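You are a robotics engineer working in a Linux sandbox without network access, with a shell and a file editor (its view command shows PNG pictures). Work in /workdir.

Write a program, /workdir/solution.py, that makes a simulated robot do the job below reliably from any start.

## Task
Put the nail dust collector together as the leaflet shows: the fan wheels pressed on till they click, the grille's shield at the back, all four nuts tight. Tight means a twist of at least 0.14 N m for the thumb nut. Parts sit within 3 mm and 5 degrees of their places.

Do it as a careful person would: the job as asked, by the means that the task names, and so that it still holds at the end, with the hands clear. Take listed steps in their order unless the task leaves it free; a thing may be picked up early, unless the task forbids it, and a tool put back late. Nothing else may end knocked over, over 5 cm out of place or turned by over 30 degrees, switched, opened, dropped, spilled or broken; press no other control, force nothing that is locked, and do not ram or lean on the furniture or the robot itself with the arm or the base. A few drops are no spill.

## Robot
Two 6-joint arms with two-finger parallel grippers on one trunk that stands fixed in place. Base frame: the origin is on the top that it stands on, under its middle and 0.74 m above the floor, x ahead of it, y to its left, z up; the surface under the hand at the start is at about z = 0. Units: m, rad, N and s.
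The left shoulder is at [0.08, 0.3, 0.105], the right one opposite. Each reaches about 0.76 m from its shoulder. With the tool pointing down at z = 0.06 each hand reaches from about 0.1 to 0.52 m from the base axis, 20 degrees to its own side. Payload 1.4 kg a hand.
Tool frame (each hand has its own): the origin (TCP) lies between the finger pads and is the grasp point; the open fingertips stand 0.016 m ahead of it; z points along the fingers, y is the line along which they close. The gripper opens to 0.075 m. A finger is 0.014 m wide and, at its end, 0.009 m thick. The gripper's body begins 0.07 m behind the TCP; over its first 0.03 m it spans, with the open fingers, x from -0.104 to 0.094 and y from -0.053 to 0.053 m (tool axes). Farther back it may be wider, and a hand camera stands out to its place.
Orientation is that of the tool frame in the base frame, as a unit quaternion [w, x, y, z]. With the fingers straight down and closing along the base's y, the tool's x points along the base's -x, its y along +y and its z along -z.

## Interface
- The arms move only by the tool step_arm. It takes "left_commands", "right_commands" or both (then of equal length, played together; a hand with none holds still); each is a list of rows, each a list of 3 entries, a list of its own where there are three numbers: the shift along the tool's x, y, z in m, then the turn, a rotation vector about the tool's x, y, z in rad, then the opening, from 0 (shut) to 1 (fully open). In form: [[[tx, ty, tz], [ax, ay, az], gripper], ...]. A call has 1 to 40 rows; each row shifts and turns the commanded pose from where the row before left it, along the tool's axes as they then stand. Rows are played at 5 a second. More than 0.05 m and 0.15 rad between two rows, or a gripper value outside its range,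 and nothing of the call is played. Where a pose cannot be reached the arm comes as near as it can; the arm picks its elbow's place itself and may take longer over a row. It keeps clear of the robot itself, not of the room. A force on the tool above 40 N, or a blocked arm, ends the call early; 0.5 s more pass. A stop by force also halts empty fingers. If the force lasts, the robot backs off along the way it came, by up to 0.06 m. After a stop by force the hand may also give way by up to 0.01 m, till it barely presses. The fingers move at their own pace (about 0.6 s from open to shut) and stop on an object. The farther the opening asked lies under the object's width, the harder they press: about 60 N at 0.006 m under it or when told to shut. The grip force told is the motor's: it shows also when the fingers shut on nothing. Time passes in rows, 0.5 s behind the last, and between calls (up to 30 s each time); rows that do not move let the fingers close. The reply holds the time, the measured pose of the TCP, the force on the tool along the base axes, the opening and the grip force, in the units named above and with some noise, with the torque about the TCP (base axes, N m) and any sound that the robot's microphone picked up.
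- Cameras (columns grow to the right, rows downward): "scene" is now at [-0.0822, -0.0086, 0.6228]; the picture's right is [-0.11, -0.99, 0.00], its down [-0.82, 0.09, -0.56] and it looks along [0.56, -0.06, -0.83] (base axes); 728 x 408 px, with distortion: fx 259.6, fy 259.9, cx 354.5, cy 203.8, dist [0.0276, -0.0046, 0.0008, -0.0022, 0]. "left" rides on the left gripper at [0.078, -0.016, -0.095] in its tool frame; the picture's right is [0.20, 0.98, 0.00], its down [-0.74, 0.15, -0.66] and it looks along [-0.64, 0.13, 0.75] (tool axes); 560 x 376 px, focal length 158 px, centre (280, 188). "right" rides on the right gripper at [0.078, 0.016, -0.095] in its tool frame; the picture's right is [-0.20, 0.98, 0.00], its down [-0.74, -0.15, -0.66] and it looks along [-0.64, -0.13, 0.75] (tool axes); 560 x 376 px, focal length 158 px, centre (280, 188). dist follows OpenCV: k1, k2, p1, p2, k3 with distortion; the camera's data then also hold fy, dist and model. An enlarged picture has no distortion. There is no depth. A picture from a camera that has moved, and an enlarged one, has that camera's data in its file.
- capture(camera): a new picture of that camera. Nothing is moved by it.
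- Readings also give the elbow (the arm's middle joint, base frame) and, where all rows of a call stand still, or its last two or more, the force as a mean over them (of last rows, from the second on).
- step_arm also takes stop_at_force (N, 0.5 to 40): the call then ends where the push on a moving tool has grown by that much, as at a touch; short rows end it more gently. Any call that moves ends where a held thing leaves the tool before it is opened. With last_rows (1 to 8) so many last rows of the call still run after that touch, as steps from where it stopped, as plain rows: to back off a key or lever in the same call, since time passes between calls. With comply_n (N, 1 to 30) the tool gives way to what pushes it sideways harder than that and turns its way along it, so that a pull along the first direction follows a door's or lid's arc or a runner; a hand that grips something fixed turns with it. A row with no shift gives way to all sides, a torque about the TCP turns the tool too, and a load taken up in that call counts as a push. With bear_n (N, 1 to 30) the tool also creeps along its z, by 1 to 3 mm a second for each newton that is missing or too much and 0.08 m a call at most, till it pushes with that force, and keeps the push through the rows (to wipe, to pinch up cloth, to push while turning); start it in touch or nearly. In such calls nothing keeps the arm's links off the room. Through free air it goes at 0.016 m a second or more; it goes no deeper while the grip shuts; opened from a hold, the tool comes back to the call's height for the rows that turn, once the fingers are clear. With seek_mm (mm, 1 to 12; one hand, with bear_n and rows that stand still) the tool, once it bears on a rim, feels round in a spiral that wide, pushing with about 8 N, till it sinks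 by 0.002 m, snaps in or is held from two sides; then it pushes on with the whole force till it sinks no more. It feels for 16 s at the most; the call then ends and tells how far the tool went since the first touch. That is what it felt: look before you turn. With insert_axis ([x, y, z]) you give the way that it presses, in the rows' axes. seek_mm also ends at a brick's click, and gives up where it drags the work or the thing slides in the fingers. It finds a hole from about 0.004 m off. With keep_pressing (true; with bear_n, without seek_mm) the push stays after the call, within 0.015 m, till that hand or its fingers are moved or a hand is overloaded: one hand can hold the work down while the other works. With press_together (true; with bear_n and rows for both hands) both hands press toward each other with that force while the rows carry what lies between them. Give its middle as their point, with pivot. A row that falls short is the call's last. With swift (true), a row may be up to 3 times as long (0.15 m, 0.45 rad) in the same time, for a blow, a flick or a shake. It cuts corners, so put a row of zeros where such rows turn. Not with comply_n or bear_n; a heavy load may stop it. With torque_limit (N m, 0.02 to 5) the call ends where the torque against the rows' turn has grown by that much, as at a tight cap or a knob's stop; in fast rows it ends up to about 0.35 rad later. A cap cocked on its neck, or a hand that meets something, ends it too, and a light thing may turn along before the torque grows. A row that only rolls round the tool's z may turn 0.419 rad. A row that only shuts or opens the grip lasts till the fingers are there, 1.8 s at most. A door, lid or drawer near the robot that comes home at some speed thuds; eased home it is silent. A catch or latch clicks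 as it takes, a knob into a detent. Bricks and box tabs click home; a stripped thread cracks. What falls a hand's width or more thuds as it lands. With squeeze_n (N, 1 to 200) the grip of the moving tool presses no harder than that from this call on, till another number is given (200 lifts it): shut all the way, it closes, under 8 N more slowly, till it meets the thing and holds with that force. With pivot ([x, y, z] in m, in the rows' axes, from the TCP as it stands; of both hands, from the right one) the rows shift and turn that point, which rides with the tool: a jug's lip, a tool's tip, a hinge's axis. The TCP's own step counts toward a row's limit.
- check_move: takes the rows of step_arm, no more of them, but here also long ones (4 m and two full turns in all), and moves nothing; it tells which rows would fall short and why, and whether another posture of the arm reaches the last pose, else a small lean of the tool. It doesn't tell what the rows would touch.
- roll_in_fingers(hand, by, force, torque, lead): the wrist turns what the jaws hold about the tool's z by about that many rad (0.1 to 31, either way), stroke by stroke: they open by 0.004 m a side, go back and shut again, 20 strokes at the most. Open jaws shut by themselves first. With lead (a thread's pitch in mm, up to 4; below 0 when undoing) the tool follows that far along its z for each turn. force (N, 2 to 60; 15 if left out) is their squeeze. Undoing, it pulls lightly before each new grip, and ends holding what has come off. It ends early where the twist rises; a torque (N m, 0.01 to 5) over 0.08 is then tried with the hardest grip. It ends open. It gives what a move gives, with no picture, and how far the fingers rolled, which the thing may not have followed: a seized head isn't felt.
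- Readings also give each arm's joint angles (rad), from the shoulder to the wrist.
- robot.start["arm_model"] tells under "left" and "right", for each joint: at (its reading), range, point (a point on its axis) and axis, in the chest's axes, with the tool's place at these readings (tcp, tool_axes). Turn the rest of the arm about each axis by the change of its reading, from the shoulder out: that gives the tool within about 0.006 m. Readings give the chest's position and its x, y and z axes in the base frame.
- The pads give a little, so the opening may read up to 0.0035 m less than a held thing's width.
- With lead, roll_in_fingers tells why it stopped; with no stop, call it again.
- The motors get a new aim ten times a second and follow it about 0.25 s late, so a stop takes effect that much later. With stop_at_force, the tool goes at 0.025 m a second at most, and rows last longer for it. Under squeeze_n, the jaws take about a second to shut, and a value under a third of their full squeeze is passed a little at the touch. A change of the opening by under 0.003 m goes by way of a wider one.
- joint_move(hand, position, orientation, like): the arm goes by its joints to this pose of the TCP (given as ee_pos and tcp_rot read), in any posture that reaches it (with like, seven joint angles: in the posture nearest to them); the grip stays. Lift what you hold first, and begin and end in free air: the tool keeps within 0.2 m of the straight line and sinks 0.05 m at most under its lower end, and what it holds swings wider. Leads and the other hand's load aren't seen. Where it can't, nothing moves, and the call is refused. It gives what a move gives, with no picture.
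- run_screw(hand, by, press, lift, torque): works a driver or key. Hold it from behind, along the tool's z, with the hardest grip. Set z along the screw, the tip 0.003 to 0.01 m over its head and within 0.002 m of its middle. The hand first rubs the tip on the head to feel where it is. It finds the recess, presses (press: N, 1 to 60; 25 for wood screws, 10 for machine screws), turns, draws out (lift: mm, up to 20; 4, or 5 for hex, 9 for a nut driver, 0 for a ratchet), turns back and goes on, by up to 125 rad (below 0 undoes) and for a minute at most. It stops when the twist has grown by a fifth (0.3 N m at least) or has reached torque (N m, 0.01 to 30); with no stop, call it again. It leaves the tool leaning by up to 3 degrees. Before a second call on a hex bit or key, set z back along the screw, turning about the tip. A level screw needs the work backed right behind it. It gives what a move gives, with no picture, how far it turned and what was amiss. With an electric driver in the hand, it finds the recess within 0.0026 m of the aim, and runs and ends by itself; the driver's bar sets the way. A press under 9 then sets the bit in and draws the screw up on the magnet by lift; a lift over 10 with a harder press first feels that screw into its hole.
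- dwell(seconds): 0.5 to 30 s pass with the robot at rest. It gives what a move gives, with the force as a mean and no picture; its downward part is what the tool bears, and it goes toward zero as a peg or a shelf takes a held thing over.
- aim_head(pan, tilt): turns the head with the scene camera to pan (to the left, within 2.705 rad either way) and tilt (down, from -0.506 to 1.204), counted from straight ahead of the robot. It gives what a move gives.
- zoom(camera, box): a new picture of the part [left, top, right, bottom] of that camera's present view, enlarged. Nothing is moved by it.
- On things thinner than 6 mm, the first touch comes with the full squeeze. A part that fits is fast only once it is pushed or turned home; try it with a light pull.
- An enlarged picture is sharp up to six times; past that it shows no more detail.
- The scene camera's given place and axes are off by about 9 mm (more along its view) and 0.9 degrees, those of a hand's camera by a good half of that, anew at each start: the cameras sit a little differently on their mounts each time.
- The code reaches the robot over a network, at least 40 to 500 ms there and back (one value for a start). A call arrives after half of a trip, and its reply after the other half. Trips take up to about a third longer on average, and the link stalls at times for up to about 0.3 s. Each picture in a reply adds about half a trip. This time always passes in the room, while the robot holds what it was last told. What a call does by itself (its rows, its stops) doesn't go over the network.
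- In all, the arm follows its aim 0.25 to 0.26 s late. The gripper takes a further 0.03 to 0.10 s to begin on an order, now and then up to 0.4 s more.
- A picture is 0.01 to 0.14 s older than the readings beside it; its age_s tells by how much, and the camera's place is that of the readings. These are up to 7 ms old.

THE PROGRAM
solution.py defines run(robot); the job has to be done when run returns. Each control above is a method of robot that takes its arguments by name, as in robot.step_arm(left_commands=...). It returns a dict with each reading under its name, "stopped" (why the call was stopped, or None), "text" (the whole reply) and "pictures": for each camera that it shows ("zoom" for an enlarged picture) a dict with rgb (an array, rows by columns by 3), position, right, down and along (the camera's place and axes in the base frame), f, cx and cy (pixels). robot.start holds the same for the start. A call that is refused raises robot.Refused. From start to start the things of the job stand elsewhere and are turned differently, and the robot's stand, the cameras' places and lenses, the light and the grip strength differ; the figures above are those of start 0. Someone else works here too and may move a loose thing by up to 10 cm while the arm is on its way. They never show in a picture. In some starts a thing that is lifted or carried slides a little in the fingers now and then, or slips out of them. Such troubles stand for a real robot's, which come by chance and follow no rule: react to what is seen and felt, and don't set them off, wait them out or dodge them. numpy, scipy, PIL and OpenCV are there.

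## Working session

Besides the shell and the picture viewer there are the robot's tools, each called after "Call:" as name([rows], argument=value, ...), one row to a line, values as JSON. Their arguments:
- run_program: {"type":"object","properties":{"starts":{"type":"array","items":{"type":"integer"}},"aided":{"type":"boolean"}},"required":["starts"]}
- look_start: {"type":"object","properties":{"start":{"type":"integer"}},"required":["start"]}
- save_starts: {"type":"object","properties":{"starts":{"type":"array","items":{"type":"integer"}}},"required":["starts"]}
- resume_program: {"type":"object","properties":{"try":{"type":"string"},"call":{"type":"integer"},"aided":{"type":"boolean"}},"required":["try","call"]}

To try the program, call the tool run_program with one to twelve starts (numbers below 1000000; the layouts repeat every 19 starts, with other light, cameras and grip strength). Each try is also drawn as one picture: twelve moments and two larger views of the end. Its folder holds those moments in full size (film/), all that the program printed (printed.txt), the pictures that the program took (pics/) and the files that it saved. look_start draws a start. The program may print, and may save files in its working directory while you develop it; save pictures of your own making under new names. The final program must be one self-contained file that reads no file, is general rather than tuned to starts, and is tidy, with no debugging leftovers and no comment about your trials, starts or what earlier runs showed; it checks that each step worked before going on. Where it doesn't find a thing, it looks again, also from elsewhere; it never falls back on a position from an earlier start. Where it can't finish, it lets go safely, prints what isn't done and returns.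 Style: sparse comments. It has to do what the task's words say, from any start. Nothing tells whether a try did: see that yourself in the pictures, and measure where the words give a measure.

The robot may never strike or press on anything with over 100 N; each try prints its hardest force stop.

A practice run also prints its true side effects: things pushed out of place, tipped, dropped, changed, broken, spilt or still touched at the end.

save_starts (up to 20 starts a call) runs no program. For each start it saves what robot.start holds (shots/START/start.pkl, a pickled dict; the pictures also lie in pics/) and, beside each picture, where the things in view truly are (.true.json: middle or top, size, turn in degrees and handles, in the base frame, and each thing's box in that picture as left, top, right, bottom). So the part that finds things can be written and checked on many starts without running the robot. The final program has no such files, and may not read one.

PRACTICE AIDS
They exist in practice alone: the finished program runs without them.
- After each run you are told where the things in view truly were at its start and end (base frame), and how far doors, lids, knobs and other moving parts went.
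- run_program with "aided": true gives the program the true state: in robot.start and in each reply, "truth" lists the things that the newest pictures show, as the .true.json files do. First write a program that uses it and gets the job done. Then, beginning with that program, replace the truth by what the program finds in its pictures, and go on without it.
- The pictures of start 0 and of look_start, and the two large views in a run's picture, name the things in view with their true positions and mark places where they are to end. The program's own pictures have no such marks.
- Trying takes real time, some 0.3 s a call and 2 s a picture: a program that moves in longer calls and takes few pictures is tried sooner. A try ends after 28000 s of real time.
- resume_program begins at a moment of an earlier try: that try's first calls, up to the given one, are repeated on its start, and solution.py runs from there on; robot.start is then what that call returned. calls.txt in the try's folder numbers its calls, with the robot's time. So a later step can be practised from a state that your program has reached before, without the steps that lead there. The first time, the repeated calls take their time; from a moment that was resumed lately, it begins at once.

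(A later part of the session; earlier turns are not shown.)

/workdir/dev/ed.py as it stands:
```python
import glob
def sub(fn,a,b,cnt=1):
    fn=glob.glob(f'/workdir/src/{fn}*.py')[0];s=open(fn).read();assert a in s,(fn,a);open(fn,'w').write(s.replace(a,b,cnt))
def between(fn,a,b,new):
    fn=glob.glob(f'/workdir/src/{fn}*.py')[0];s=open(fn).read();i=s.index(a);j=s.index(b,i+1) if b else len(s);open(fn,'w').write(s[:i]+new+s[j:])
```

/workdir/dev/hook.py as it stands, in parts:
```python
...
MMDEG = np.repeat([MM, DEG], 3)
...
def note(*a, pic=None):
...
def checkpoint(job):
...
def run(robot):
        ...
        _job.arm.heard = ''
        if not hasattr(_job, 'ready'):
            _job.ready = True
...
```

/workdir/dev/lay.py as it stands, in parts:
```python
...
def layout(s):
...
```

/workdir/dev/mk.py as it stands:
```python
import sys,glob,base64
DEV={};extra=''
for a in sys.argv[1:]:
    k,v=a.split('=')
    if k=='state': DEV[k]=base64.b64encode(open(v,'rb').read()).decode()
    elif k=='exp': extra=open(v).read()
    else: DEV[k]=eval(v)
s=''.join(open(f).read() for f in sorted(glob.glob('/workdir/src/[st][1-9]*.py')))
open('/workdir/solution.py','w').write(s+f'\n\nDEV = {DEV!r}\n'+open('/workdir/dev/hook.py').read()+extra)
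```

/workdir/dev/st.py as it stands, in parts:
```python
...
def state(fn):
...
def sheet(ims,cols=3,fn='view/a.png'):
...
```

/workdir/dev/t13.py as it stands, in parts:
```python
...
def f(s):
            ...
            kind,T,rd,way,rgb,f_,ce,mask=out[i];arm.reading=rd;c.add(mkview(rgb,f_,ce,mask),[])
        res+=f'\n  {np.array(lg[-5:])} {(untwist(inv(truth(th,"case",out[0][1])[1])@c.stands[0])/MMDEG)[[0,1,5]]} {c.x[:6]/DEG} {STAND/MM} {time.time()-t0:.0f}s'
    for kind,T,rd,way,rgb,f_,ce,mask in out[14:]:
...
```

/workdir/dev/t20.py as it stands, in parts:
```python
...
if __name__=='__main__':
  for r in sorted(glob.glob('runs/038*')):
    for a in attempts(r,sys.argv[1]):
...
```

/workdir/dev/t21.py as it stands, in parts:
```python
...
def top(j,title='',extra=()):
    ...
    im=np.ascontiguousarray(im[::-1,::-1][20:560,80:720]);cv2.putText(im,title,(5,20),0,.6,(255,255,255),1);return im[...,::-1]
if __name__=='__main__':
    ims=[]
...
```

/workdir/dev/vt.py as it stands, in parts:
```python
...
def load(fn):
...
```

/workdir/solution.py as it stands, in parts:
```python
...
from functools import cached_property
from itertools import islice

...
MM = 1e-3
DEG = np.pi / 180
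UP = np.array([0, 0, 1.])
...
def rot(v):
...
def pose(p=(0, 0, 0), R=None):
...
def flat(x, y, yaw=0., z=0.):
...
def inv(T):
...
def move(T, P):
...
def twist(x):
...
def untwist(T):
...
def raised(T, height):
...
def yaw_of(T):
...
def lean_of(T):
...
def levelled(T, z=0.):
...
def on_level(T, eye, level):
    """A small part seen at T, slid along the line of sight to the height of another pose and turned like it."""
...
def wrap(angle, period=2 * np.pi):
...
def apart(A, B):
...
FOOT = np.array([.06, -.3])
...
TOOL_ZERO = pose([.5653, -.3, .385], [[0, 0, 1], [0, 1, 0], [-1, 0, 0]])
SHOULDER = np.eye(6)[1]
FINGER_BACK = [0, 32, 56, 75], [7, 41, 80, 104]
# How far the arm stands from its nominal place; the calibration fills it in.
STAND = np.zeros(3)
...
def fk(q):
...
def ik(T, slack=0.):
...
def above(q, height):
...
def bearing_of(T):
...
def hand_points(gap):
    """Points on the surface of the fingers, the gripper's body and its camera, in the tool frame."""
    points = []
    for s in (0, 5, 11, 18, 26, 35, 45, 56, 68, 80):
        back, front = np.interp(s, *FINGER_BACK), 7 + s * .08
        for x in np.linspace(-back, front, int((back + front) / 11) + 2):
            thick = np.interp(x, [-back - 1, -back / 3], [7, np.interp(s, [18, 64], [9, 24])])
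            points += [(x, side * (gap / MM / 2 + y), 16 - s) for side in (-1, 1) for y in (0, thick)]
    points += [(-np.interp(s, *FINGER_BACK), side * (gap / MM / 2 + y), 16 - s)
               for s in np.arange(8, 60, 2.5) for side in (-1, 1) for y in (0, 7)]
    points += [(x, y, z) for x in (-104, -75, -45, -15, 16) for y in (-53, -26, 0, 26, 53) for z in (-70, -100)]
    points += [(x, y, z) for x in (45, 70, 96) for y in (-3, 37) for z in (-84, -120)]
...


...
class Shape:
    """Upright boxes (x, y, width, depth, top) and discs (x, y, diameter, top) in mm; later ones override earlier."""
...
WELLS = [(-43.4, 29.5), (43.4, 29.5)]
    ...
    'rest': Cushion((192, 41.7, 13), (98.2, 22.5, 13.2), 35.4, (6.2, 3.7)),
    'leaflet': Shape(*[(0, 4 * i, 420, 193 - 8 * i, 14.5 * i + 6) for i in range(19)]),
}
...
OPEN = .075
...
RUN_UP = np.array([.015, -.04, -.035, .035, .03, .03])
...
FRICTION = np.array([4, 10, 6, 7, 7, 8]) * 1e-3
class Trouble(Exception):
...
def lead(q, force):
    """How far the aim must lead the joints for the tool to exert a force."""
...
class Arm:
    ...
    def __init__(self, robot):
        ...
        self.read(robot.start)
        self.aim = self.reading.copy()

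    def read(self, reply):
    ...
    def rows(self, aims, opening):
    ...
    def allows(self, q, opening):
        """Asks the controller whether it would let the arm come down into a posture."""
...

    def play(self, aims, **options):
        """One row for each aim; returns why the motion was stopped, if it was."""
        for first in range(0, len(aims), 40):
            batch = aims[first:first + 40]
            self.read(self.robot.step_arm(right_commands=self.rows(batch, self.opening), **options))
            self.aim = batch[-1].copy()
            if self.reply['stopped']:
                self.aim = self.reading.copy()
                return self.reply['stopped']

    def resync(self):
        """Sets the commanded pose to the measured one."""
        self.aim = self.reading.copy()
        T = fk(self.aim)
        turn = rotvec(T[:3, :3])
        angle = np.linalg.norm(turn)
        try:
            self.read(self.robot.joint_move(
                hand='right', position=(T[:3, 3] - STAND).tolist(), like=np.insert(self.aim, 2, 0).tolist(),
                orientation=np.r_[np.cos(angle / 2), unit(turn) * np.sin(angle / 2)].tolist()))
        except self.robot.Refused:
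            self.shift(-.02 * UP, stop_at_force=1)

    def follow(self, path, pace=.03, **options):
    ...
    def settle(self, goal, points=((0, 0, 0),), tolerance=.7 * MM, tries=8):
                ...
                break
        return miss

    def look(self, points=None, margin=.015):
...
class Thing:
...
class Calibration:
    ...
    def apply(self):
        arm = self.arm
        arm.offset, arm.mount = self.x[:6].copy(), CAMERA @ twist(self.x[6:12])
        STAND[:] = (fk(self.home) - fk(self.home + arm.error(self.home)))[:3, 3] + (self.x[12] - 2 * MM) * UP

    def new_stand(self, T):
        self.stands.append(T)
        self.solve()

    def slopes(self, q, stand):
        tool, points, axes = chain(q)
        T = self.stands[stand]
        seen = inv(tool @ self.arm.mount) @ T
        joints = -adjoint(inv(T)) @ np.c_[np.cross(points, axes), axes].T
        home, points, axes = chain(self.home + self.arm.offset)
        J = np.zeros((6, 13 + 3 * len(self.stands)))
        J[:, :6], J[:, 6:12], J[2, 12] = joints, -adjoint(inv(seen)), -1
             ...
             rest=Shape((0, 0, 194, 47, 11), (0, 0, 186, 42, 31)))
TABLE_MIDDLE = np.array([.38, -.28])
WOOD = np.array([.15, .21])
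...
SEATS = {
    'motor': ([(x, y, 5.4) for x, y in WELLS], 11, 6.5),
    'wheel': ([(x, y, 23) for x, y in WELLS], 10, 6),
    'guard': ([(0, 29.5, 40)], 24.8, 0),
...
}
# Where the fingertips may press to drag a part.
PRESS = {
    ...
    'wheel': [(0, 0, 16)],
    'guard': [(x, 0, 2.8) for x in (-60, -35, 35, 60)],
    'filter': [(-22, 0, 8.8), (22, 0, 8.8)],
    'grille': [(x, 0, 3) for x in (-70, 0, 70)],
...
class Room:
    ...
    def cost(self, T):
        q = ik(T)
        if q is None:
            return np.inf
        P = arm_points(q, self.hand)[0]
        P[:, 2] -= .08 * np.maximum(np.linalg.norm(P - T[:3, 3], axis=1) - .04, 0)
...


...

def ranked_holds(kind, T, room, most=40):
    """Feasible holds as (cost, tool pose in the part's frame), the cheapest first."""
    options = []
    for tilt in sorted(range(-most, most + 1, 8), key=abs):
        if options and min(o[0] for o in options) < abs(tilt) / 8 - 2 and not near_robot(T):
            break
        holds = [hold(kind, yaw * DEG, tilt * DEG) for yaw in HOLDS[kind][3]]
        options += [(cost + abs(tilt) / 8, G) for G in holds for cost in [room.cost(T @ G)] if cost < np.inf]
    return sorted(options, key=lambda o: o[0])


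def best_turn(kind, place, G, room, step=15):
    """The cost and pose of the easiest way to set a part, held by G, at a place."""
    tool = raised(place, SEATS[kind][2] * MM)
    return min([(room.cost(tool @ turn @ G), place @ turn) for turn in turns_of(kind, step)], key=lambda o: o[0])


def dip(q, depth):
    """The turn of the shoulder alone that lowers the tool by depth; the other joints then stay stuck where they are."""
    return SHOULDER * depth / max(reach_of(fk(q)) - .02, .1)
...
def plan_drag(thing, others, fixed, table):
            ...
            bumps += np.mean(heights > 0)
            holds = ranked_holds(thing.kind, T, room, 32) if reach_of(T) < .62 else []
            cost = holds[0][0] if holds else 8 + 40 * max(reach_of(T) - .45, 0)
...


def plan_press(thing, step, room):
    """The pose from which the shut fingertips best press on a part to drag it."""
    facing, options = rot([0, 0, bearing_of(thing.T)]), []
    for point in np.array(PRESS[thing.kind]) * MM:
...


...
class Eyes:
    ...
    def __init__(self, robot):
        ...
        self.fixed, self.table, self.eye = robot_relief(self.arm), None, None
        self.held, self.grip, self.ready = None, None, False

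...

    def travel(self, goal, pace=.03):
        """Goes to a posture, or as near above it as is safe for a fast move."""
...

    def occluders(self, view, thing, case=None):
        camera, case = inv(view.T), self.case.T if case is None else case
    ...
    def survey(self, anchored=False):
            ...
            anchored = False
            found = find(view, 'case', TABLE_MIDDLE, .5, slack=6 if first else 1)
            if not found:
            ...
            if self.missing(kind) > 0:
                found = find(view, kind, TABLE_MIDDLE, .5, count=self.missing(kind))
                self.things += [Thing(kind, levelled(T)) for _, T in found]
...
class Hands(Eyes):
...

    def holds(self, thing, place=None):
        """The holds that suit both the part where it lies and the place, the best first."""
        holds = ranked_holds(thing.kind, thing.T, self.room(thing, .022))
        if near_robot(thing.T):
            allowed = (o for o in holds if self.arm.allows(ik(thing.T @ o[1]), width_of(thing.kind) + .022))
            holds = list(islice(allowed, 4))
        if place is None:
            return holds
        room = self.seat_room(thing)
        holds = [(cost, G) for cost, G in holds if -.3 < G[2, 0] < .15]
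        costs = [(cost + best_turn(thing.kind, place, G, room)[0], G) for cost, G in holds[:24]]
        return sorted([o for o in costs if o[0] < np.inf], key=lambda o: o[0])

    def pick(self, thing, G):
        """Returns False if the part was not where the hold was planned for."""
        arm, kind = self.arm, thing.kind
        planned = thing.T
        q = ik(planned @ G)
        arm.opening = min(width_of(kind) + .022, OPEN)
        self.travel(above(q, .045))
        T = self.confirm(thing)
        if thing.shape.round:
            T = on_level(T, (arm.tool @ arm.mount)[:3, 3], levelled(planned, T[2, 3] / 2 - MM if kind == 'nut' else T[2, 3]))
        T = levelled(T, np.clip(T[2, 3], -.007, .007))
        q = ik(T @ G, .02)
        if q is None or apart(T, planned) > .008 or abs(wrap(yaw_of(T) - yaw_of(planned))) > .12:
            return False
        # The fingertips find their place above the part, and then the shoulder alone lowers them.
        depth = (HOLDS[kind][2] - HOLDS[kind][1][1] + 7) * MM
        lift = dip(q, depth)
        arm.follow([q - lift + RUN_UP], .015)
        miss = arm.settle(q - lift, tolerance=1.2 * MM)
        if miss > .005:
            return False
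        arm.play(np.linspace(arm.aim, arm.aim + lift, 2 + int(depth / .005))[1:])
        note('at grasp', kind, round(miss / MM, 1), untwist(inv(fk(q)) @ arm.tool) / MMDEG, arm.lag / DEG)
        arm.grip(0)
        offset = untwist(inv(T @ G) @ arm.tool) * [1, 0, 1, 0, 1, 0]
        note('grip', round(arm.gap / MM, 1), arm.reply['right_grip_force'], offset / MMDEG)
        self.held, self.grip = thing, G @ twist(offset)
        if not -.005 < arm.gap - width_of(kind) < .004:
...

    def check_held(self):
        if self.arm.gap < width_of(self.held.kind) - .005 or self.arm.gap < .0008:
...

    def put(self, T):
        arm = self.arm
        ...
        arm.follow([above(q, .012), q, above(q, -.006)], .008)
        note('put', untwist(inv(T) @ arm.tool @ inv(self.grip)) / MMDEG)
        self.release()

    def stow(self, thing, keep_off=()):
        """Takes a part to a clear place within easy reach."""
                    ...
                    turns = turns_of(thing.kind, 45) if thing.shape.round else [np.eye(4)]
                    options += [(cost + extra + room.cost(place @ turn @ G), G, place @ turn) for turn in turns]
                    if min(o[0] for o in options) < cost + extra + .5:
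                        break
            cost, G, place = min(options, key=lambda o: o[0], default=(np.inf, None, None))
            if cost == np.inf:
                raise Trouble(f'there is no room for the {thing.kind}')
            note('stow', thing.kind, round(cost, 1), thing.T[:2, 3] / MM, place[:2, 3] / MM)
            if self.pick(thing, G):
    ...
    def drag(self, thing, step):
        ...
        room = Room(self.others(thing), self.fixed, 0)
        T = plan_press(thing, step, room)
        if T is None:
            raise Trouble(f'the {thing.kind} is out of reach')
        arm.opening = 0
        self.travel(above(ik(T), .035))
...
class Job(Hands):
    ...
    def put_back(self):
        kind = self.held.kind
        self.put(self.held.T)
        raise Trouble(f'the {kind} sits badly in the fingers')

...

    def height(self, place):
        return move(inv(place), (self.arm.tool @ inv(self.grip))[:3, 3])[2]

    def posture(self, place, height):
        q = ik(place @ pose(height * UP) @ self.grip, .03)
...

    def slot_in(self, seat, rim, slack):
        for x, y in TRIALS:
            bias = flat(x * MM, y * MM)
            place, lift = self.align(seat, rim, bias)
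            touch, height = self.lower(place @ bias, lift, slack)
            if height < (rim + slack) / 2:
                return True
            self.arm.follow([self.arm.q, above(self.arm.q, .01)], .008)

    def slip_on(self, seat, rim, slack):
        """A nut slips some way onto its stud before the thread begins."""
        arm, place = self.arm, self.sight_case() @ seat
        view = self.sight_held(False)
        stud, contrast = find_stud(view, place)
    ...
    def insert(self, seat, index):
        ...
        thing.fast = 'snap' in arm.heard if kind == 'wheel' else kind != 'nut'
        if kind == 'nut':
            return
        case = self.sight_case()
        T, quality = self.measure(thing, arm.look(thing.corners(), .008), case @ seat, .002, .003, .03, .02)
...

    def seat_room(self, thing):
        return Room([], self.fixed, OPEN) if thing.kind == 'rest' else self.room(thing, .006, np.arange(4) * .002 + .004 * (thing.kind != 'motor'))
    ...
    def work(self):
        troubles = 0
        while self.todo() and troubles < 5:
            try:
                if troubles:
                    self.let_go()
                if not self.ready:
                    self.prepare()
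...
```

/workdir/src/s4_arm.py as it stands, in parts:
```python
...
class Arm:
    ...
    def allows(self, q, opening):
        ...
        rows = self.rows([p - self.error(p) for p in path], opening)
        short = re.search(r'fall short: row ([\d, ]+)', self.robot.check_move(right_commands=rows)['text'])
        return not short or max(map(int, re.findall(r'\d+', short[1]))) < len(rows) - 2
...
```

View /workdir/view/a.png

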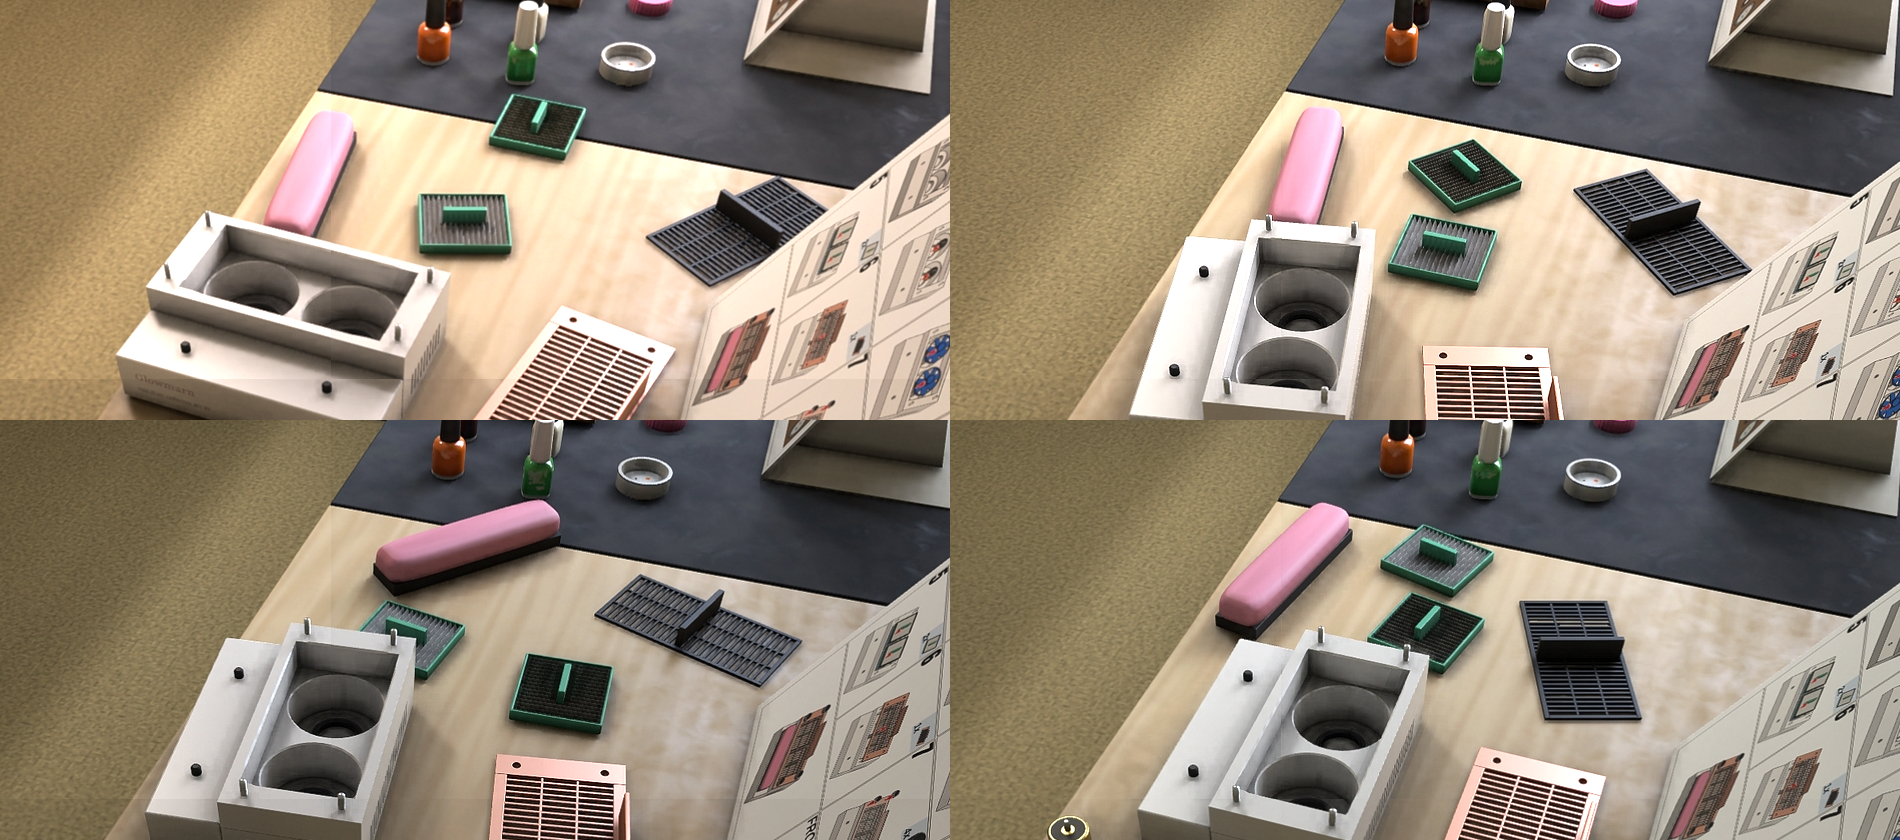

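```bash
cd /workdir; cp -r src /tmp/src_038; cat > /tmp/p.py <<'E'
import sys; sys.path.insert(0,'/workdir/dev')
from ed import *
sub('s1',"from itertools import islice","from itertools import islice, product")
sub('s1',"FINGER_BACK = [0, 32, 56, 75], [7, 41, 80, 104]\n","# The fingers as a stack of blocks: distance from the tip, extent backward and thickness, in mm.\nFINGER = (0, 8, 9), (14.5, 32, 9.5), (32, 60, 17), (56, 92, 24)\n")
between('s1',"    points = []\n    for s in (0, 5","    points += [(x, y, z) for x in (-104","""    points = []
    for s, back, thick in FINGER:
        for side, y in product((-1, 1), gap / MM / 2 + np.linspace(0, thick, 2 + (thick > 10))):
            points += [(x, side * y, 16 - s) for x in np.linspace(-back, 7 + s * .08, int(back / 7) + 2)]
            points += [(8 + s * .08, side * y, 8 - s * 1.1)]
""")
sub('s2',"Shape(*[(0, 4 * i, 420, 193","Shape(*[(12, 4 * i, 436, 193")

between('s4',"    def play(self","    def resync",'''    def play(self, aims, **options):
        """One row for each aim, or more where it is far; returns why the motion was stopped, if it was."""
        fine, most = [self.aim], np.array([.04, .138]) * (3 if 'swift' in options else 1)
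        for aim in aims:
            step = np.linalg.norm(untwist(inv(fk(fine[-1])) @ fk(aim)).reshape(2, 3), axis=1)
            fine += list(np.linspace(fine[-1], aim, int((step / most).max()) + 2)[1:])
        for first in range(1, len(fine), 40):
            batch = fine[first:first + 40]
            self.read(self.robot.step_arm(right_commands=self.rows(batch, self.opening), **options))
            self.aim = batch[-1]
            if self.reply['stopped']:
                self.aim = self.reading.copy()
                return self.reply['stopped']

    def fell_short(self):
        """Where the controller cuts a move short, its commanded pose no longer matches the aim."""
        short = np.abs(self.reading - self.aim).max() > .04
        if short:
            note('fell short', (self.reading - self.aim) / DEG)
            self.resync()
        return short

''')
sub('s4',"""        self.aim = self.reading.copy()
        T = fk(self.aim)""","""        self.aim, self.lag = self.reading.copy(), FRICTION * np.sign(RUN_UP)
        T = fk(self.aim)""")
sub('s4',"""                break
        return miss""","""                break
            if attempt == 2 and miss > .004:
                note('resync', round(miss / MM, 1))
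                self.resync()
        return miss""")

sub('s7',"TABLE_MIDDLE = np.array([.38, -.28])","TABLE_MIDDLE, TABLE_RADIUS = np.array([.41, -.31]), .54")
sub('s9',"find(view, 'case', TABLE_MIDDLE, .5,","find(view, 'case', TABLE_MIDDLE, .45,")
sub('s9',"find(view, kind, TABLE_MIDDLE, .5,","find(view, kind, TABLE_MIDDLE, TABLE_RADIUS,")

sub('s8',"""    'motor': ([(x, y, 5.4) for x, y in WELLS], 11, 6.5),
    'wheel': ([(x, y, 23) for x, y in WELLS], 10, 6),""","""    'motor': ([(x, y, 5.4) for x, y in WELLS], 11, 2.5),
    'wheel': ([(x, y, 23) for x, y in WELLS], 10, 2),""")
sub('s8',"# Where the fingertips may press","# The hand's tilt that keeps the fingers' broad backs off the wells.\nTILTS = {'motor': -16, 'wheel': -8}\n# Where the fingertips may press")
sub('s8',"""    'guard': [(x, 0, 2.8) for x in (-60, -35, 35, 60)],
    'filter': [(-22, 0, 8.8), (22, 0, 8.8)],""","""    'guard': [(x, 0, 2.8) for x in (-68, -35, 35, 68)],
    'filter': [(x, y, 8.8) for x in (-23, 23) for y in (-25, 0, 25)],""")
between('s8',"def ranked_holds","def best_turn",'''def ranked_holds(kind, T, room, tilts=range(-40, 41, 8)):
    """Feasible holds as (cost, tool pose in the part's frame), the cheapest first."""
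    options = []
    for penalty, tilt in sorted((abs(tilt - TILTS.get(kind, 0)) / 8, tilt) for tilt in tilts):
        if options and min(o[0] for o in options) < penalty - 2 and not near_robot(T):
            break
        holds = [hold(kind, yaw * DEG, tilt * DEG) for yaw in HOLDS[kind][3]]
        options += [(cost + penalty, G) for G in holds for cost in [room.cost(T @ G)] if cost < np.inf]
    return sorted(options, key=lambda o: o[0])


''')
sub('s8',"ranked_holds(thing.kind, T, room, 32)","ranked_holds(thing.kind, T, room, range(-32, 33, 8))")
between('s8',"    facing, options = rot([0, 0, bearing_of(thing.T)]), []",None,'''    options = []
    for point, side, tilt, roll in product(np.array(PRESS[thing.kind]) * MM, np.array([0, 20, -20, -40, -60]) * DEG,
                                           np.arange(0, 70, 5) * DEG, (1.5, -1.5, 0)):
        touch = move(thing.T, point)
        R = rot([0, 0, bearing_of(thing.T) + side]) @ rot([0, -tilt, 0]) @ DOWN @ rot([0, 0, roll])
        T = pose(touch + (.001 + .009 * np.sin(tilt)) * UP - R[:, 2] * TIP, R)
        q = ik(T)
        if q is not None:
            # Swung far to the right, the shoulder comes close to the leaflet.
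            options.append((2 * tilt + abs(side) + (roll == 0) + 20 * np.linalg.norm(touch[:2] - FOOT)
                            + 60 * np.hypot(*point[:2]) + 15 * max(-.42 - q[0], 0), T))
    best = np.inf, None
    for cost, T in sorted(options, key=lambda o: o[0]):
        if cost < best[0]:
            best = min(best, (cost + sum(room.cost(pose(step * k) @ T) for k in (0, .5, 1)), T), key=lambda o: o[0])
    return best[1]
''')

sub('s9',"self.held, self.grip, self.ready = None, None, False","self.held, self.grip, self.source = None, None, None\n        self.ready, self.troubles, self.random = False, 0, np.random.default_rng(0)")
between('s9',"        arm = self.arm\n        path = plan_travel(arm.target","    def occluders",'''        arm = self.arm
        for _ in range(2):
            path = plan_travel(arm.target, goal, self.hand(), self.others(), self.fixed)
            if path is None:
                raise Trouble('no way leads there')
            # The first joint has some play, so it always arrives from the same side.
            path[-2:, 0] = path[-1, 0] + RUN_UP[0]
            stopped = arm.follow(list(path)) or arm.play([arm.aim - BASE * RUN_UP * k for k in (.5, 1)])
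            if stopped:
                raise Trouble(f'the arm was stopped: {stopped}')
            if not arm.fell_short():
                return
        raise Trouble('the arm does not get there')

''')
sub('s9',"def travel(self, goal, pace=.03):","def travel(self, goal):")
sub('s1',"SHOULDER = np.eye(6)[1]","BASE, SHOULDER = np.eye(6)[:2]")
between('s9',"    def holds(self","    def check_held",'''    def holds(self, thing, place=None):
        """The holds that suit both the part where it lies and the place, the best first."""
        kind, room = thing.kind, self.room(thing, .022)
        if place is None:
            holds = ranked_holds(kind, thing.T, room)
        else:
            holds = ranked_holds(kind, thing.T, room, [-16] if kind == 'motor' else [-16, -8, 0, 8])
            room = self.seat_room(thing)
            holds = [(cost + best_turn(kind, place, G, room)[0], G) for cost, G in holds[:24]]
        # After a setback, another hold gets its chance.
        holds = sorted([o for o in holds if o[0] < np.inf], key=lambda o: o[0] + self.troubles * self.random.random())
        if near_robot(thing.T):
            return list(islice((o for o in holds if self.arm.allows(ik(thing.T @ o[1]), width_of(kind) + .022)), 4))
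        return holds

    def pick(self, thing, G):
        """Returns False if the part was not where the hold was planned for."""
        arm, kind, planned = self.arm, thing.kind, thing.T
        arm.opening = min(width_of(kind) + .022, OPEN)
        self.travel(above(ik(planned @ G), .045))
        T = self.confirm(thing)
        self.source = thing.T
        if thing.shape.round:
            T = on_level(T, (arm.tool @ arm.mount)[:3, 3], levelled(planned, T[2, 3] / 2 - MM if kind == 'nut' else T[2, 3]))
        if apart(T, planned) > .008 or abs(wrap(yaw_of(T) - yaw_of(planned))) > .12:
            return False
        return self.take(thing, levelled(T, np.clip(T[2, 3], -.007, .007)), G)

    def take(self, thing, T, G):
        arm, kind = self.arm, thing.kind
        q = ik(T @ G, .02)
        if q is None:
            return False
        # The fingertips find their place above the part, and then the shoulder alone lowers them.
        depth = (HOLDS[kind][2] - HOLDS[kind][1][1] + 7) * MM
        lift = dip(q, depth)
        arm.follow([q - lift + RUN_UP], .015)
        miss = arm.settle(q - lift, tolerance=1.2 * MM)
        if miss > .005:
            return False
        arm.play(np.linspace(arm.aim, arm.aim + lift, 2 + int(depth / .005))[1:])
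        note('at grasp', kind, round(miss / MM, 1), untwist(inv(fk(q)) @ arm.tool) / MMDEG, arm.lag / DEG)
        arm.grip(0)
        offset = untwist(inv(T @ G) @ arm.tool) * [1, 0, 1, 0, 1, 0]
        note('grip', round(arm.gap / MM, 1), arm.reply['right_grip_force'], offset / MMDEG)
        self.held, self.grip = thing, G @ twist(offset)
        if not -.005 < arm.gap - width_of(kind) < .004:
            self.release()
            raise Trouble(f'the fingers missed the {kind}')
        return True

''')
sub('s9',"""        note('put', untwist(inv(T) @ arm.tool @ inv(self.grip)) / MMDEG)
""","""        note('put', untwist(inv(T) @ arm.tool @ inv(self.grip)) / MMDEG)
        if self.height(T) > .016:
            raise Trouble(f'the {self.held.kind} does not come down')
""")
sub('s9',"    def put(self, T):","""    def height(self, place):
        return move(inv(place), (self.arm.tool @ inv(self.grip))[:3, 3])[2]

    def put(self, T):""")
sub('t1',"""    def height(self, place):
        return move(inv(place), (self.arm.tool @ inv(self.grip))[:3, 3])[2]

""","")
sub('s9',"""            cost, G, place = min(options, key=lambda o: o[0], default=(np.inf, None, None))
            if cost == np.inf:
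                raise Trouble(f'there is no room for the {thing.kind}')
""","""            for cost, G, place in sorted(options, key=lambda o: o[0])[:30]:
                if cost < np.inf and self.arm.allows(ik(place @ G), width_of(thing.kind) + .016):
                    break
            else:
                raise Trouble(f'there is no room for the {thing.kind}')
""")
sub('s9',"""                    options += [(cost + extra + room.cost(place @ turn @ G), G, place @ turn) for turn in turns]
                    if min(o[0] for o in options) < cost + extra + .5:""","""                    options += [(cost + extra + room.cost(place @ turn @ G), G, place @ turn) for turn in turns]
                    if min(o[0] for o in options) < cost + extra:""")
sub('s9',"""        T = plan_press(thing, step, room)
        if T is None:
            raise Trouble(f'the {thing.kind} is out of reach')
""","""        for step in (step, step / 2, step / 4):
            T = plan_press(thing, step, room)
            if T is not None:
                break
        else:
            raise Trouble(f'the {thing.kind} is out of reach')
""")
sub('s8',"""    if q is None:
            return np.inf
        P = arm_points""","""    if q is None:
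            return np.inf
        P = arm_points""")

sub('t1',"        self.put(self.held.T)\n        raise Trouble(f'the {kind} sits badly in the fingers')","        self.put(self.source)\n        raise Trouble(f'the {kind} did not go in')")
sub('t1',"                self.put(self.held.T)\n            except","                self.put(self.source)\n            except")
between('t1',"    def slot_in","    def slip_on",'''    def slot_in(self, seat, rim, slack):
        grip = self.grip
        for x, y in TRIALS[:6]:
            bias = flat(x * MM, y * MM)
            place, lift = self.align(seat, rim, bias)
            if np.linalg.norm(untwist(inv(grip) @ self.grip)[3:]) > 6 * DEG:
                return False
            touch, height = self.lower(place @ bias, lift, slack)
            if height < (rim + slack) / 2:
                return True
            self.arm.follow([self.arm.q, above(self.arm.q, .01)], .008)

''')
between('t1',"        if kind == 'nut':\n            return\n","    def seat_room",'''        if kind != 'nut':
            self.inspect(thing)

    def inspect(self, thing):
        """A part that does not lie flat in its place is taken out again."""
        kind, askew = thing.kind, []
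        for _ in range(2):
            case = self.seen if kind == 'grille' else self.sight_case()
            T, quality = self.measure(thing, self.arm.look(thing.corners(), .008), case @ thing.seat, .002, .004, .04, .02)
            off = inv(case @ thing.seat) @ T
            note('seated', kind, round(quality, 2), untwist(off) / MMDEG)
            if quality > GOOD and off[2, 3] < 4.6 * MM and lean_of(off) < 4.5 * DEG:
                return
            askew.append(off[2, 3])
            self.arm.shift(UP * .015)
        self.take_out(thing, np.mean(askew))

    def take_out(self, thing, height):
        self.seated = {step: t for step, t in self.seated.items() if t is not thing}
        thing.T = raised(self.case.T @ thing.seat, np.clip(height, 0, .012))
        thing.seat, thing.fast = None, False
        self.arm.opening = width_of(thing.kind) + .012
        self.travel(above(ik(thing.T @ self.grip, .1), .06))
        if not self.take(thing, thing.T, self.grip):
            raise Trouble(f'the {thing.kind} lies askew in the case')
        self.arm.shift(UP * .025, .005)
        self.put_back()

    def press(self, wheel):
        """Presses on the hub with the shut fingertips; returns whether it clicked."""
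        arm = self.arm
        G = pose((wheel.shape.top + TIP) * UP, DOWN)
        q = ik(best_turn('wheel', wheel.T, G, self.room(wheel, -width_of('wheel')), 5)[1] @ G)
        arm.opening, arm.heard = 0, ''
        self.travel(above(q, .035))
        lift = dip(q, .007)
        arm.follow([q - lift + RUN_UP], .015)
        arm.settle(q - lift, [[0, 0, TIP]], MM)
        hover = arm.aim
        arm.play([hover + lift * k for k in (.4, .8, 1.2)])
        for force in (4, 10, 16, 22):
            stopped = arm.play([hover + lift * 1.2 + lead(q, -force * UP)] * 2)
            note('click', force, arm.heard)
            if stopped or 'snap' in arm.heard:
                break
        arm.follow([q - lift, above(q, .045)], .01)
        return 'snap' in arm.heard

    def click(self, wheel):
        for _ in range(2):
            if self.press(wheel):
                return
            self.sight_case()
        self.take_out(wheel, .004)

''')
between('t1',"        troubles = 0\n        while self.todo()","        try:\n            self.let_go()",'''        while self.todo() and self.troubles < 6:
            try:
                if self.troubles:
                    self.let_go()
                if not self.ready:
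                    self.prepare()
                else:
                    if self.troubles:
                        self.survey()
                    self.step(*self.todo()[0])
                self.troubles = 0
                checkpoint(self)
            except Exception as trouble:
                print(f'Trying again: {trouble}')
                note('TROUBLE', _tb.format_exc() if not isinstance(trouble, Trouble) else trouble)
                self.troubles += 1
''')
E
python3 /tmp/p.py; sed -i "s/        if not hasattr(_job, 'ready'):/        if not hasattr(_job, 'troubles'): _job.troubles, _job.random, _job.source = 0, np.random.default_rng(0), None\n        if not hasattr(_job, 'ready'):/" dev/hook.py; python3 dev/mk.py; python3 -m py_compile solution.py; python3 -m pyflakes solution.py 2>&1 | head
```

```text
python3.13: No module named pyflakes
```

```bash
cd /workdir; cat > dev/dry.py <<'E'
import os,sys; os.chdir('/workdir'); sys.path.insert(0,'dev')
from st import *
import st as S_
from lay import layout
from t21 import top
TABLE=state('runs/038_start10/state144.z').table;STAND[:]=0
def parts(s):
    th=layout(s)
    for f in glob.glob(f'runs/038_start{s}/log.pkl')+[f for f in glob.glob('runs/04*/log.pkl')+glob.glob('runs/039*/log.pkl') if int(f.split('start')[1].split('/')[0])%19==s][:1]:
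        for n,name,k,r in pickle.load(open(f,'rb'))[0][:40]:
            for t in r.get('truth',[]):
                if not any(t['name']==u['name'] and np.abs(np.subtract(t['centre'],u['centre'])).max()<.03 for u in th) and sum(t['name']==u['name'] for u in th)<len(SEATS.get(t['name'].split()[-1],[[0]])[0]): th.append(t)
    return [Thing(t['name'].split()[-1],flat(*t['centre'][:2],t['yaw']*DEG)) for t in th if t['name'].split()[-1] in SHAPES]
class FakeArm:
    gap=opening=OPEN;target=PARK;q=PARK
    def allows(s,q,o): return q[2]<2.85
    def error(s,q): return 0*q
class Dry(Job):
    def __init__(s,things):
        s.arm=FakeArm();s.leaflet=[t for t in things if t.kind=='leaflet'][0];s.leaflet.T=s.leaflet.T@flat(-.012,0)
        s.things=[t for t in things if t is not s.leaflet];s.case=[t for t in things if t.kind=='case'][0];s.seated={}
        s.fixed=np.maximum(Relief([s.leaflet],None,.006).map,robot_relief(s.arm));s.held=None;s.troubles=0;s.random=np.random.default_rng(0);s.log=[];s.marks=[]
        s.table=cv2.convexHull(np.vstack([TABLE]+[footprint(t.shape,t.T,-.005) for t in s.things]).astype(np.float32))[:,0]
    def travel(s,goal):
        p=plan_travel(s.arm.target,goal,s.hand(),s.others(),s.fixed)
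        if p is None: raise Trouble('no way')
        s.arm.target=s.arm.q=goal
    def pick(s,t,G):
        s.arm.gap=s.arm.opening=min(width_of(t.kind)+.022,OPEN);q=ik(t.T@G);s.travel(above(q,.045));s.held,s.grip=t,G;s.arm.target=above(q,.03);s.arm.gap=s.arm.opening=width_of(t.kind)
        c=s.room(t,.022).cost(t.T@G)
        if c>2.6: s.log.append(f'{t.kind}@{c:.1f}')
        return True
    def put(s,T):
        s.travel(above(ik(T@s.grip,.03),.025));s.log.append('stow-'+s.held.kind[:3]);s.held.T=T;s.held=None
    def drag(s,t,step):
        room=Room(s.others(t),s.fixed,0)
        for k,step in enumerate((step,step/2,step/4)):
            T=plan_press(t,step,room)
            if T is not None:break
        else: raise Trouble('no press')
        s.arm.gap=s.arm.opening=0;q=ik(T);s.travel(above(q,.035));t.T=pose(step)@t.T;s.arm.target=above(ik(pose(step)@T),.05)
        s.log.append(f'drag-{t.kind[:3]}({np.linalg.norm(step)*100:.0f}{"!"*k} q1={q[0]:.2f} t{np.arccos(-T[2,2])/DEG:.0f})')
    def carry_case(s,place):
        g=ik(place@s.grip,.03)
        if plan_travel(s.arm.target,above(g,.02),s.hand(),s.others(),s.fixed,.022) is None: raise Trouble('no way case')
        s.held=None;s.set_case(place);s.arm.target=above(g,.05)
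    def calibrate(s,n):pass
    def survey(s,anchored=False):pass
    def search(s,k): raise LookupError
    def preview(s,tool): s.travel(above(ik(tool),.02))
    def insert(s,seat,index):
        t=s.held;cost,place=best_turn(t.kind,s.case.T@seat,s.grip,s.seat_room(t),3)
        if cost>2.2: s.log.append(f'seat-{t.kind}:{cost:.1f}')
        seat=inv(s.case.T)@place;s.travel(above(ik(place@s.grip,.03),max(.088-seat[2,3],.03)));t.seat=seat;t.T=place;s.seated[t.kind,index]=t;s.held=None;t.fast=t.kind not in('wheel','nut')
    def click(s,w):
        G=pose((w.shape.top+TIP)*UP,DOWN);c,T=best_turn('wheel',w.T,G,s.room(w,-width_of('wheel')),5)
        if c>1.3: s.log.append(f'click:{c:.1f}')
    def tighten(s,n):
        k=len(s.free_turns(n))
        if k<22: s.log.append(f'turns:{k}')
def dry(s,seed=None):
    things=parts(s);t0=time.time();tag=''
    if seed is not None:
        r=np.random.default_rng(seed*19+s)
        for _ in range(99):
            t=r.choice([t for t in things if t.kind not in('leaflet',)]);a=r.uniform(0,7);d=r.uniform(.05,.1);T=pose([d*np.cos(a),d*np.sin(a),0])@t.T
            if inside(TABLE,[T[:2,3]]) and reach_of(T)>.1 and np.hypot(*T[:2,3])>.09 and not any(overlap(footprint(t.shape,T,.005),footprint(u.shape,u.T))>0 for u in things if u is not t): t.T=T;tag=f'{t.kind}->{T[:2,3].round(2)}';break
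    j=Dry(things)
    try:
        j.move_case()
        for st in ORDER:
            try: j.step(*st)
            except LookupError: j.log.append('absent-'+st[0])
    except Trouble as e: j.log.append(f'FAIL {e}')
    print(s,seed,tag,*j.log,f'{time.time()-t0:.0f}s',flush=True);return j
if __name__=='__main__':
    for a in sys.argv[1:]:
        s,_,seed=a.partition(':');j=dry(int(s),int(seed) if seed else None)
    if len(sys.argv)==2: sheet([top(j)],1)
E
(python3 dev/dry.py 0 2 4 6 8 10 12 14 16 18 > /tmp/d1 2>&1 &  python3 dev/dry.py 1 3 5 7 9 11 13 15 17 > /tmp/d2 2>&1; wait); cat /tmp/d1 /tmp/d2
```

```text
Traceback (most recent call last):
  File "/workdir/dev/dry.py", line 78, in <module>
    s,_,seed=a.partition(':');j=dry(int(s),int(seed) if seed else None)
                                ~~~^^^^^^^^^^^^^^^^^^^^^^^^^^^^^^^^^^^^
  File "/workdir/dev/dry.py", line 70, in dry
    j.move_case()
    ~~~~~~~~~~~^^
  File "/workdir/src/s9_job.py", line 379, in move_case
    note('case place', round(reach_of(place), 2), round(bearing_of(place) / DEG), round(yaw_of(place) / DEG), [t.kind for t in clash], round(cost, 1))
    ^^^^
NameError: name 'note' is not defined. Did you mean: 'None'?
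Traceback (most recent call last):
  File "/workdir/dev/dry.py", line 78, in <module>
    s,_,seed=a.partition(':');j=dry(int(s),int(seed) if seed else None)
                                ~~~^^^^^^^^^^^^^^^^^^^^^^^^^^^^^^^^^^^^
  File "/workdir/dev/dry.py", line 70, in dry
    j.move_case()
    ~~~~~~~~~~~^^
  File "/workdir/src/s9_job.py", line 379, in move_case
    note('case place', round(reach_of(place), 2), round(bearing_of(place) / DEG), round(yaw_of(place) / DEG), [t.kind for t in clash], round(cost, 1))
    ^^^^
NameError: name 'note' is not defined. Did you mean: 'None'?
```

```bash
cd /workdir; sed -i 's/^import st as S_/import lib; lib.note=note/' dev/dry.py; export OMP_NUM_THREADS=1 OPENBLAS_NUM_THREADS=1; (python3 dev/dry.py 0 2 4 6 8 10 12 14 16 18 > /tmp/d1 2>&1 &  python3 dev/dry.py 1 3 5 7 9 11 13 15 17 > /tmp/d2 2>&1; wait); cat /tmp/d1 /tmp/d2
```

```text
0 None  stow-whe stow-nut stow-nut stow-nut stow-mot stow-mot stow-mot stow-mot stow-mot stow-mot stow-mot FAIL the motor could not be picked up 23s
2 None  stow-mot stow-nut stow-mot stow-mot stow-mot stow-mot stow-mot stow-mot stow-mot FAIL the motor could not be picked up 18s
4 None  stow-whe stow-nut stow-nut stow-mot stow-mot stow-mot stow-mot stow-mot stow-mot stow-mot FAIL the motor could not be picked up 21s
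6 None  FAIL there is no room for the wheel 2s
8 None  stow-whe stow-nut stow-nut stow-mot stow-mot stow-mot stow-mot stow-mot stow-mot stow-mot FAIL the motor could not be picked up 22s
10 None  stow-mot stow-nut stow-nut stow-nut stow-mot stow-mot stow-mot stow-mot stow-mot stow-mot stow-mot FAIL the motor could not be picked up 23s
12 None  stow-mot stow-nut stow-mot stow-mot stow-mot stow-mot stow-mot stow-mot stow-mot FAIL the motor could not be picked up 19s
14 None  stow-mot stow-nut stow-nut stow-nut stow-mot stow-mot stow-mot stow-mot stow-mot stow-mot stow-mot FAIL the motor could not be picked up 22s
16 None  stow-mot stow-nut stow-mot stow-mot stow-mot stow-mot stow-mot stow-mot stow-mot FAIL the motor could not be picked up 18s
18 None  stow-mot FAIL there is no room for the motor 3s
1 None  stow-mot stow-nut stow-nut stow-mot stow-mot stow-mot stow-mot stow-mot stow-mot stow-mot FAIL the motor could not be picked up 21s
3 None  stow-whe stow-mot stow-nut stow-mot stow-mot stow-mot stow-mot stow-mot stow-mot stow-mot FAIL the motor could not be picked up 21s
5 None  stow-whe stow-mot stow-nut stow-nut stow-mot stow-mot stow-mot stow-mot stow-mot stow-mot stow-mot FAIL the motor could not be picked up 22s
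7 None  FAIL there is no room for the wheel 1s
9 None  FAIL there is no room for the wheel 1s
11 None  stow-mot stow-nut stow-nut stow-mot stow-mot stow-mot stow-mot stow-mot stow-mot stow-mot FAIL the motor could not be picked up 21s
13 None  stow-nut stow-mot stow-mot stow-mot stow-mot stow-mot stow-mot stow-mot FAIL the motor could not be picked up 18s
15 None  stow-whe stow-nut stow-mot stow-mot stow-mot stow-mot stow-mot stow-mot stow-mot FAIL the motor could not be picked up 19s
17 None  stow-nut stow-nut stow-mot stow-mot stow-mot stow-mot stow-mot stow-mot stow-mot FAIL the motor could not be picked up 19s
```

```bash
cd /workdir; cat > /tmp/x.py <<'E'
import os,sys; os.chdir('/workdir'); sys.path.insert(0,'dev')
from dry import *
j=state('runs/038_start10/state144.z');t=j.loose('motor')[0];room=j.seat_room(t)
for tilt in (-8,-12,-16,-20,-24):
  for yaw in (0,10,20):
    place=j.case.T@pose(np.array(SEATS['motor'][0][0])*MM);T=raised(place,.0025)@hold('motor',yaw*DEG,tilt*DEG)
    P=move(T,room.hand);c=P[:,2]-.08 * np.maximum(np.linalg.norm(P - T[:3, 3], axis=1) - .04, 0)-room.tight.at(P)
    print(tilt,yaw,ik(T) is not None,round(room.cost(T),1),[((room.hand[i]/MM).round().tolist(),round(c[i]/MM,1)) for i in np.argsort(c)[:3] if c[i]<.002])
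print(hand_points(0).shape)
for r in glob.glob('runs/038*'):
    for n,name,k,rep in pickle.load(open(r+'/log.pkl','rb'))[0]:
        if name=='check_move' and 'fall short' in rep['text']: print(r,n,rep['text'][:200].replace('\n',' '))
E
python3 /tmp/x.py | cut -c1-220 | head -30
```

```text
-8 0 True inf [([-32.0, 28.0, 2.0], np.float64(-4.4)), ([-32.0, -28.0, 2.0], np.float64(-4.4)), ([7.0, -19.0, 16.0], np.float64(1.1))]
-8 10 True inf [([-45.0, 36.0, -16.0], np.float64(-10.0)), ([-52.0, 36.0, -16.0], np.float64(-9.4)), ([-60.0, 36.0, -16.0], np.float64(-8.9))]
-8 20 False inf [([-37.0, 36.0, -16.0], np.float64(-10.7)), ([-45.0, 36.0, -16.0], np.float64(-10.0)), ([-52.0, 36.0, -16.0], np.float64(-9.4))]
-12 0 True inf [([-32.0, 28.0, 2.0], np.float64(-2.3)), ([-32.0, -28.0, 2.0], np.float64(-2.3)), ([7.0, -19.0, 16.0], np.float64(0.7))]
-12 10 True inf [([-60.0, 36.0, -16.0], np.float64(-5.1)), ([-32.0, -28.0, 2.0], np.float64(-2.3)), ([-32.0, 28.0, 2.0], np.float64(-2.3))]
-12 20 False inf [([-37.0, 36.0, -16.0], np.float64(-8.4)), ([-45.0, 36.0, -16.0], np.float64(-7.3)), ([-52.0, 36.0, -16.0], np.float64(-6.2))]
-16 0 True inf [([-32.0, -28.0, 2.0], np.float64(-0.3)), ([7.0, -19.0, 16.0], np.float64(0.3)), ([7.0, 19.0, 16.0], np.float64(0.3))]
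-16 10 True inf [([-52.0, 36.0, -16.0], np.float64(-3.1)), ([-60.0, 36.0, -16.0], np.float64(-1.4)), ([-32.0, -28.0, 2.0], np.float64(-0.3))]
-16 20 False inf [([-37.0, 36.0, -16.0], np.float64(-6.4)), ([-45.0, 36.0, -16.0], np.float64(-4.7)), ([-52.0, 36.0, -16.0], np.float64(-3.1))]
-20 0 True inf [([7.0, -19.0, 16.0], np.float64(-0.1)), ([7.0, 19.0, 16.0], np.float64(-0.1)), ([11.0, 43.0, -40.0], np.float64(1.0))]
-20 10 True inf [([7.0, -19.0, 16.0], np.float64(-0.1)), ([7.0, 19.0, 16.0], np.float64(-0.1)), ([11.0, -43.0, -40.0], np.float64(1.0))]
-20 20 False inf [([-45.0, 36.0, -16.0], np.float64(-2.4)), ([-52.0, 36.0, -16.0], np.float64(-0.2)), ([7.0, -19.0, 16.0], np.float64(-0.1))]
-24 0 True inf [([11.0, 43.0, -40.0], np.float64(-1.1)), ([7.0, -19.0, 16.0], np.float64(-0.4)), ([7.0, 19.0, 16.0], np.float64(-0.4))]
-24 10 False inf [([11.0, -43.0, -40.0], np.float64(-1.1)), ([7.0, -19.0, 16.0], np.float64(-0.4)), ([7.0, 19.0, 16.0], np.float64(-0.4))]
-24 20 False inf [([11.0, 43.0, -40.0], np.float64(-1.1)), ([11.0, -43.0, -40.0], np.float64(-1.1)), ([7.0, -19.0, 16.0], np.float64(-0.4))]
(276, 3)
runs/038_start6 1156 right hand would fall short: row 9, 10 (row 9: the arm would meet the robot's body; short by 0.012 m and 0.017 rad; no clear posture reaches the last pose from here; it does with the tool turned by [
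runs/038_start6 1158 right hand would fall short: row 9, 10 (row 9: the arm would meet the robot's body; short by 0.007 m and 0.017 rad; no clear posture reaches the last pose from here; it does with the tool turned by [
runs/038_start6 1162 right hand would fall short: row 9, 10 (row 9: the arm would meet the robot's body; short by 0.012 m and 0.017 rad; no clear posture reaches the last pose from here; it does with the tool turned by [
runs/038_start6 1164 right hand would fall short: row 9, 10 (row 9: the arm would meet the robot's body; short by 0.007 m and 0.017 rad; no clear posture reaches the last pose from here; it does with the tool turned by [
runs/038_start8 183 right hand would fall short: row 9, 10 (row 9: the arm would meet the robot's body; short by 0.003 m and 0.0 rad; no clear posture reaches the last pose from here; it does with the tool turned by [-0.
runs/038_start8 185 right hand would fall short: row 10 (row 10: the arm would meet the robot's body; short by 0.009 m and 0.035 rad; no clear posture reaches the last pose from here; it does with the tool turned by [-0.
runs/038_start8 189 right hand would fall short: row 9, 10 (row 9: the arm would meet the robot's body; short by 0.003 m and 0.0 rad; no clear posture reaches the last pose from here; it does with the tool turned by [-0.
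runs/038_start8 191 right hand would fall short: row 10 (row 10: the arm would meet the robot's body; short by 0.009 m and 0.035 rad; no clear posture reaches the last pose from here; it does with the tool turned by [-0.
runs/038_start1 416 right hand would fall short: row 8, 9, 10 (row 8: the arm would meet the robot's body; short by 0.051 m and 0.401 rad; no clear posture reaches the last pose from here; it does with the tool turned by
runs/038_start1 417 right hand would fall short: row 9, 10 (row 9: the arm would meet the robot's body; short by 0.022 m and 0.035 rad; no clear posture reaches the last pose from here; it does with the tool turned by [-
runs/038_start1 418 right hand would fall short: row 8, 9, 10 (row 8: the arm would meet the robot's body; short by 0.036 m and 0.297 rad; no clear posture reaches the last pose from here; it does with the tool turned by
runs/038_start1 419 right hand would fall short: row 8, 9, 10 (row 8: the arm would meet the robot's body; short by 0.049 m and 0.401 rad; no clear posture reaches the last pose from here; it does with the tool turned by
runs/038_start1 420 right hand would fall short: row 8, 9, 10 (row 8: the arm would meet the robot's body; short by 0.039 m and 0.314 rad; no clear posture reaches the last pose from here; it does with the tool turned by
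runs/038_start1 421 right hand would fall short: row 8, 9, 10 (row 8: the arm would meet the robot's body; short by 0.025 m and 0.209 rad; no clear posture reaches the last pose from here; it does with the tool turned by
```

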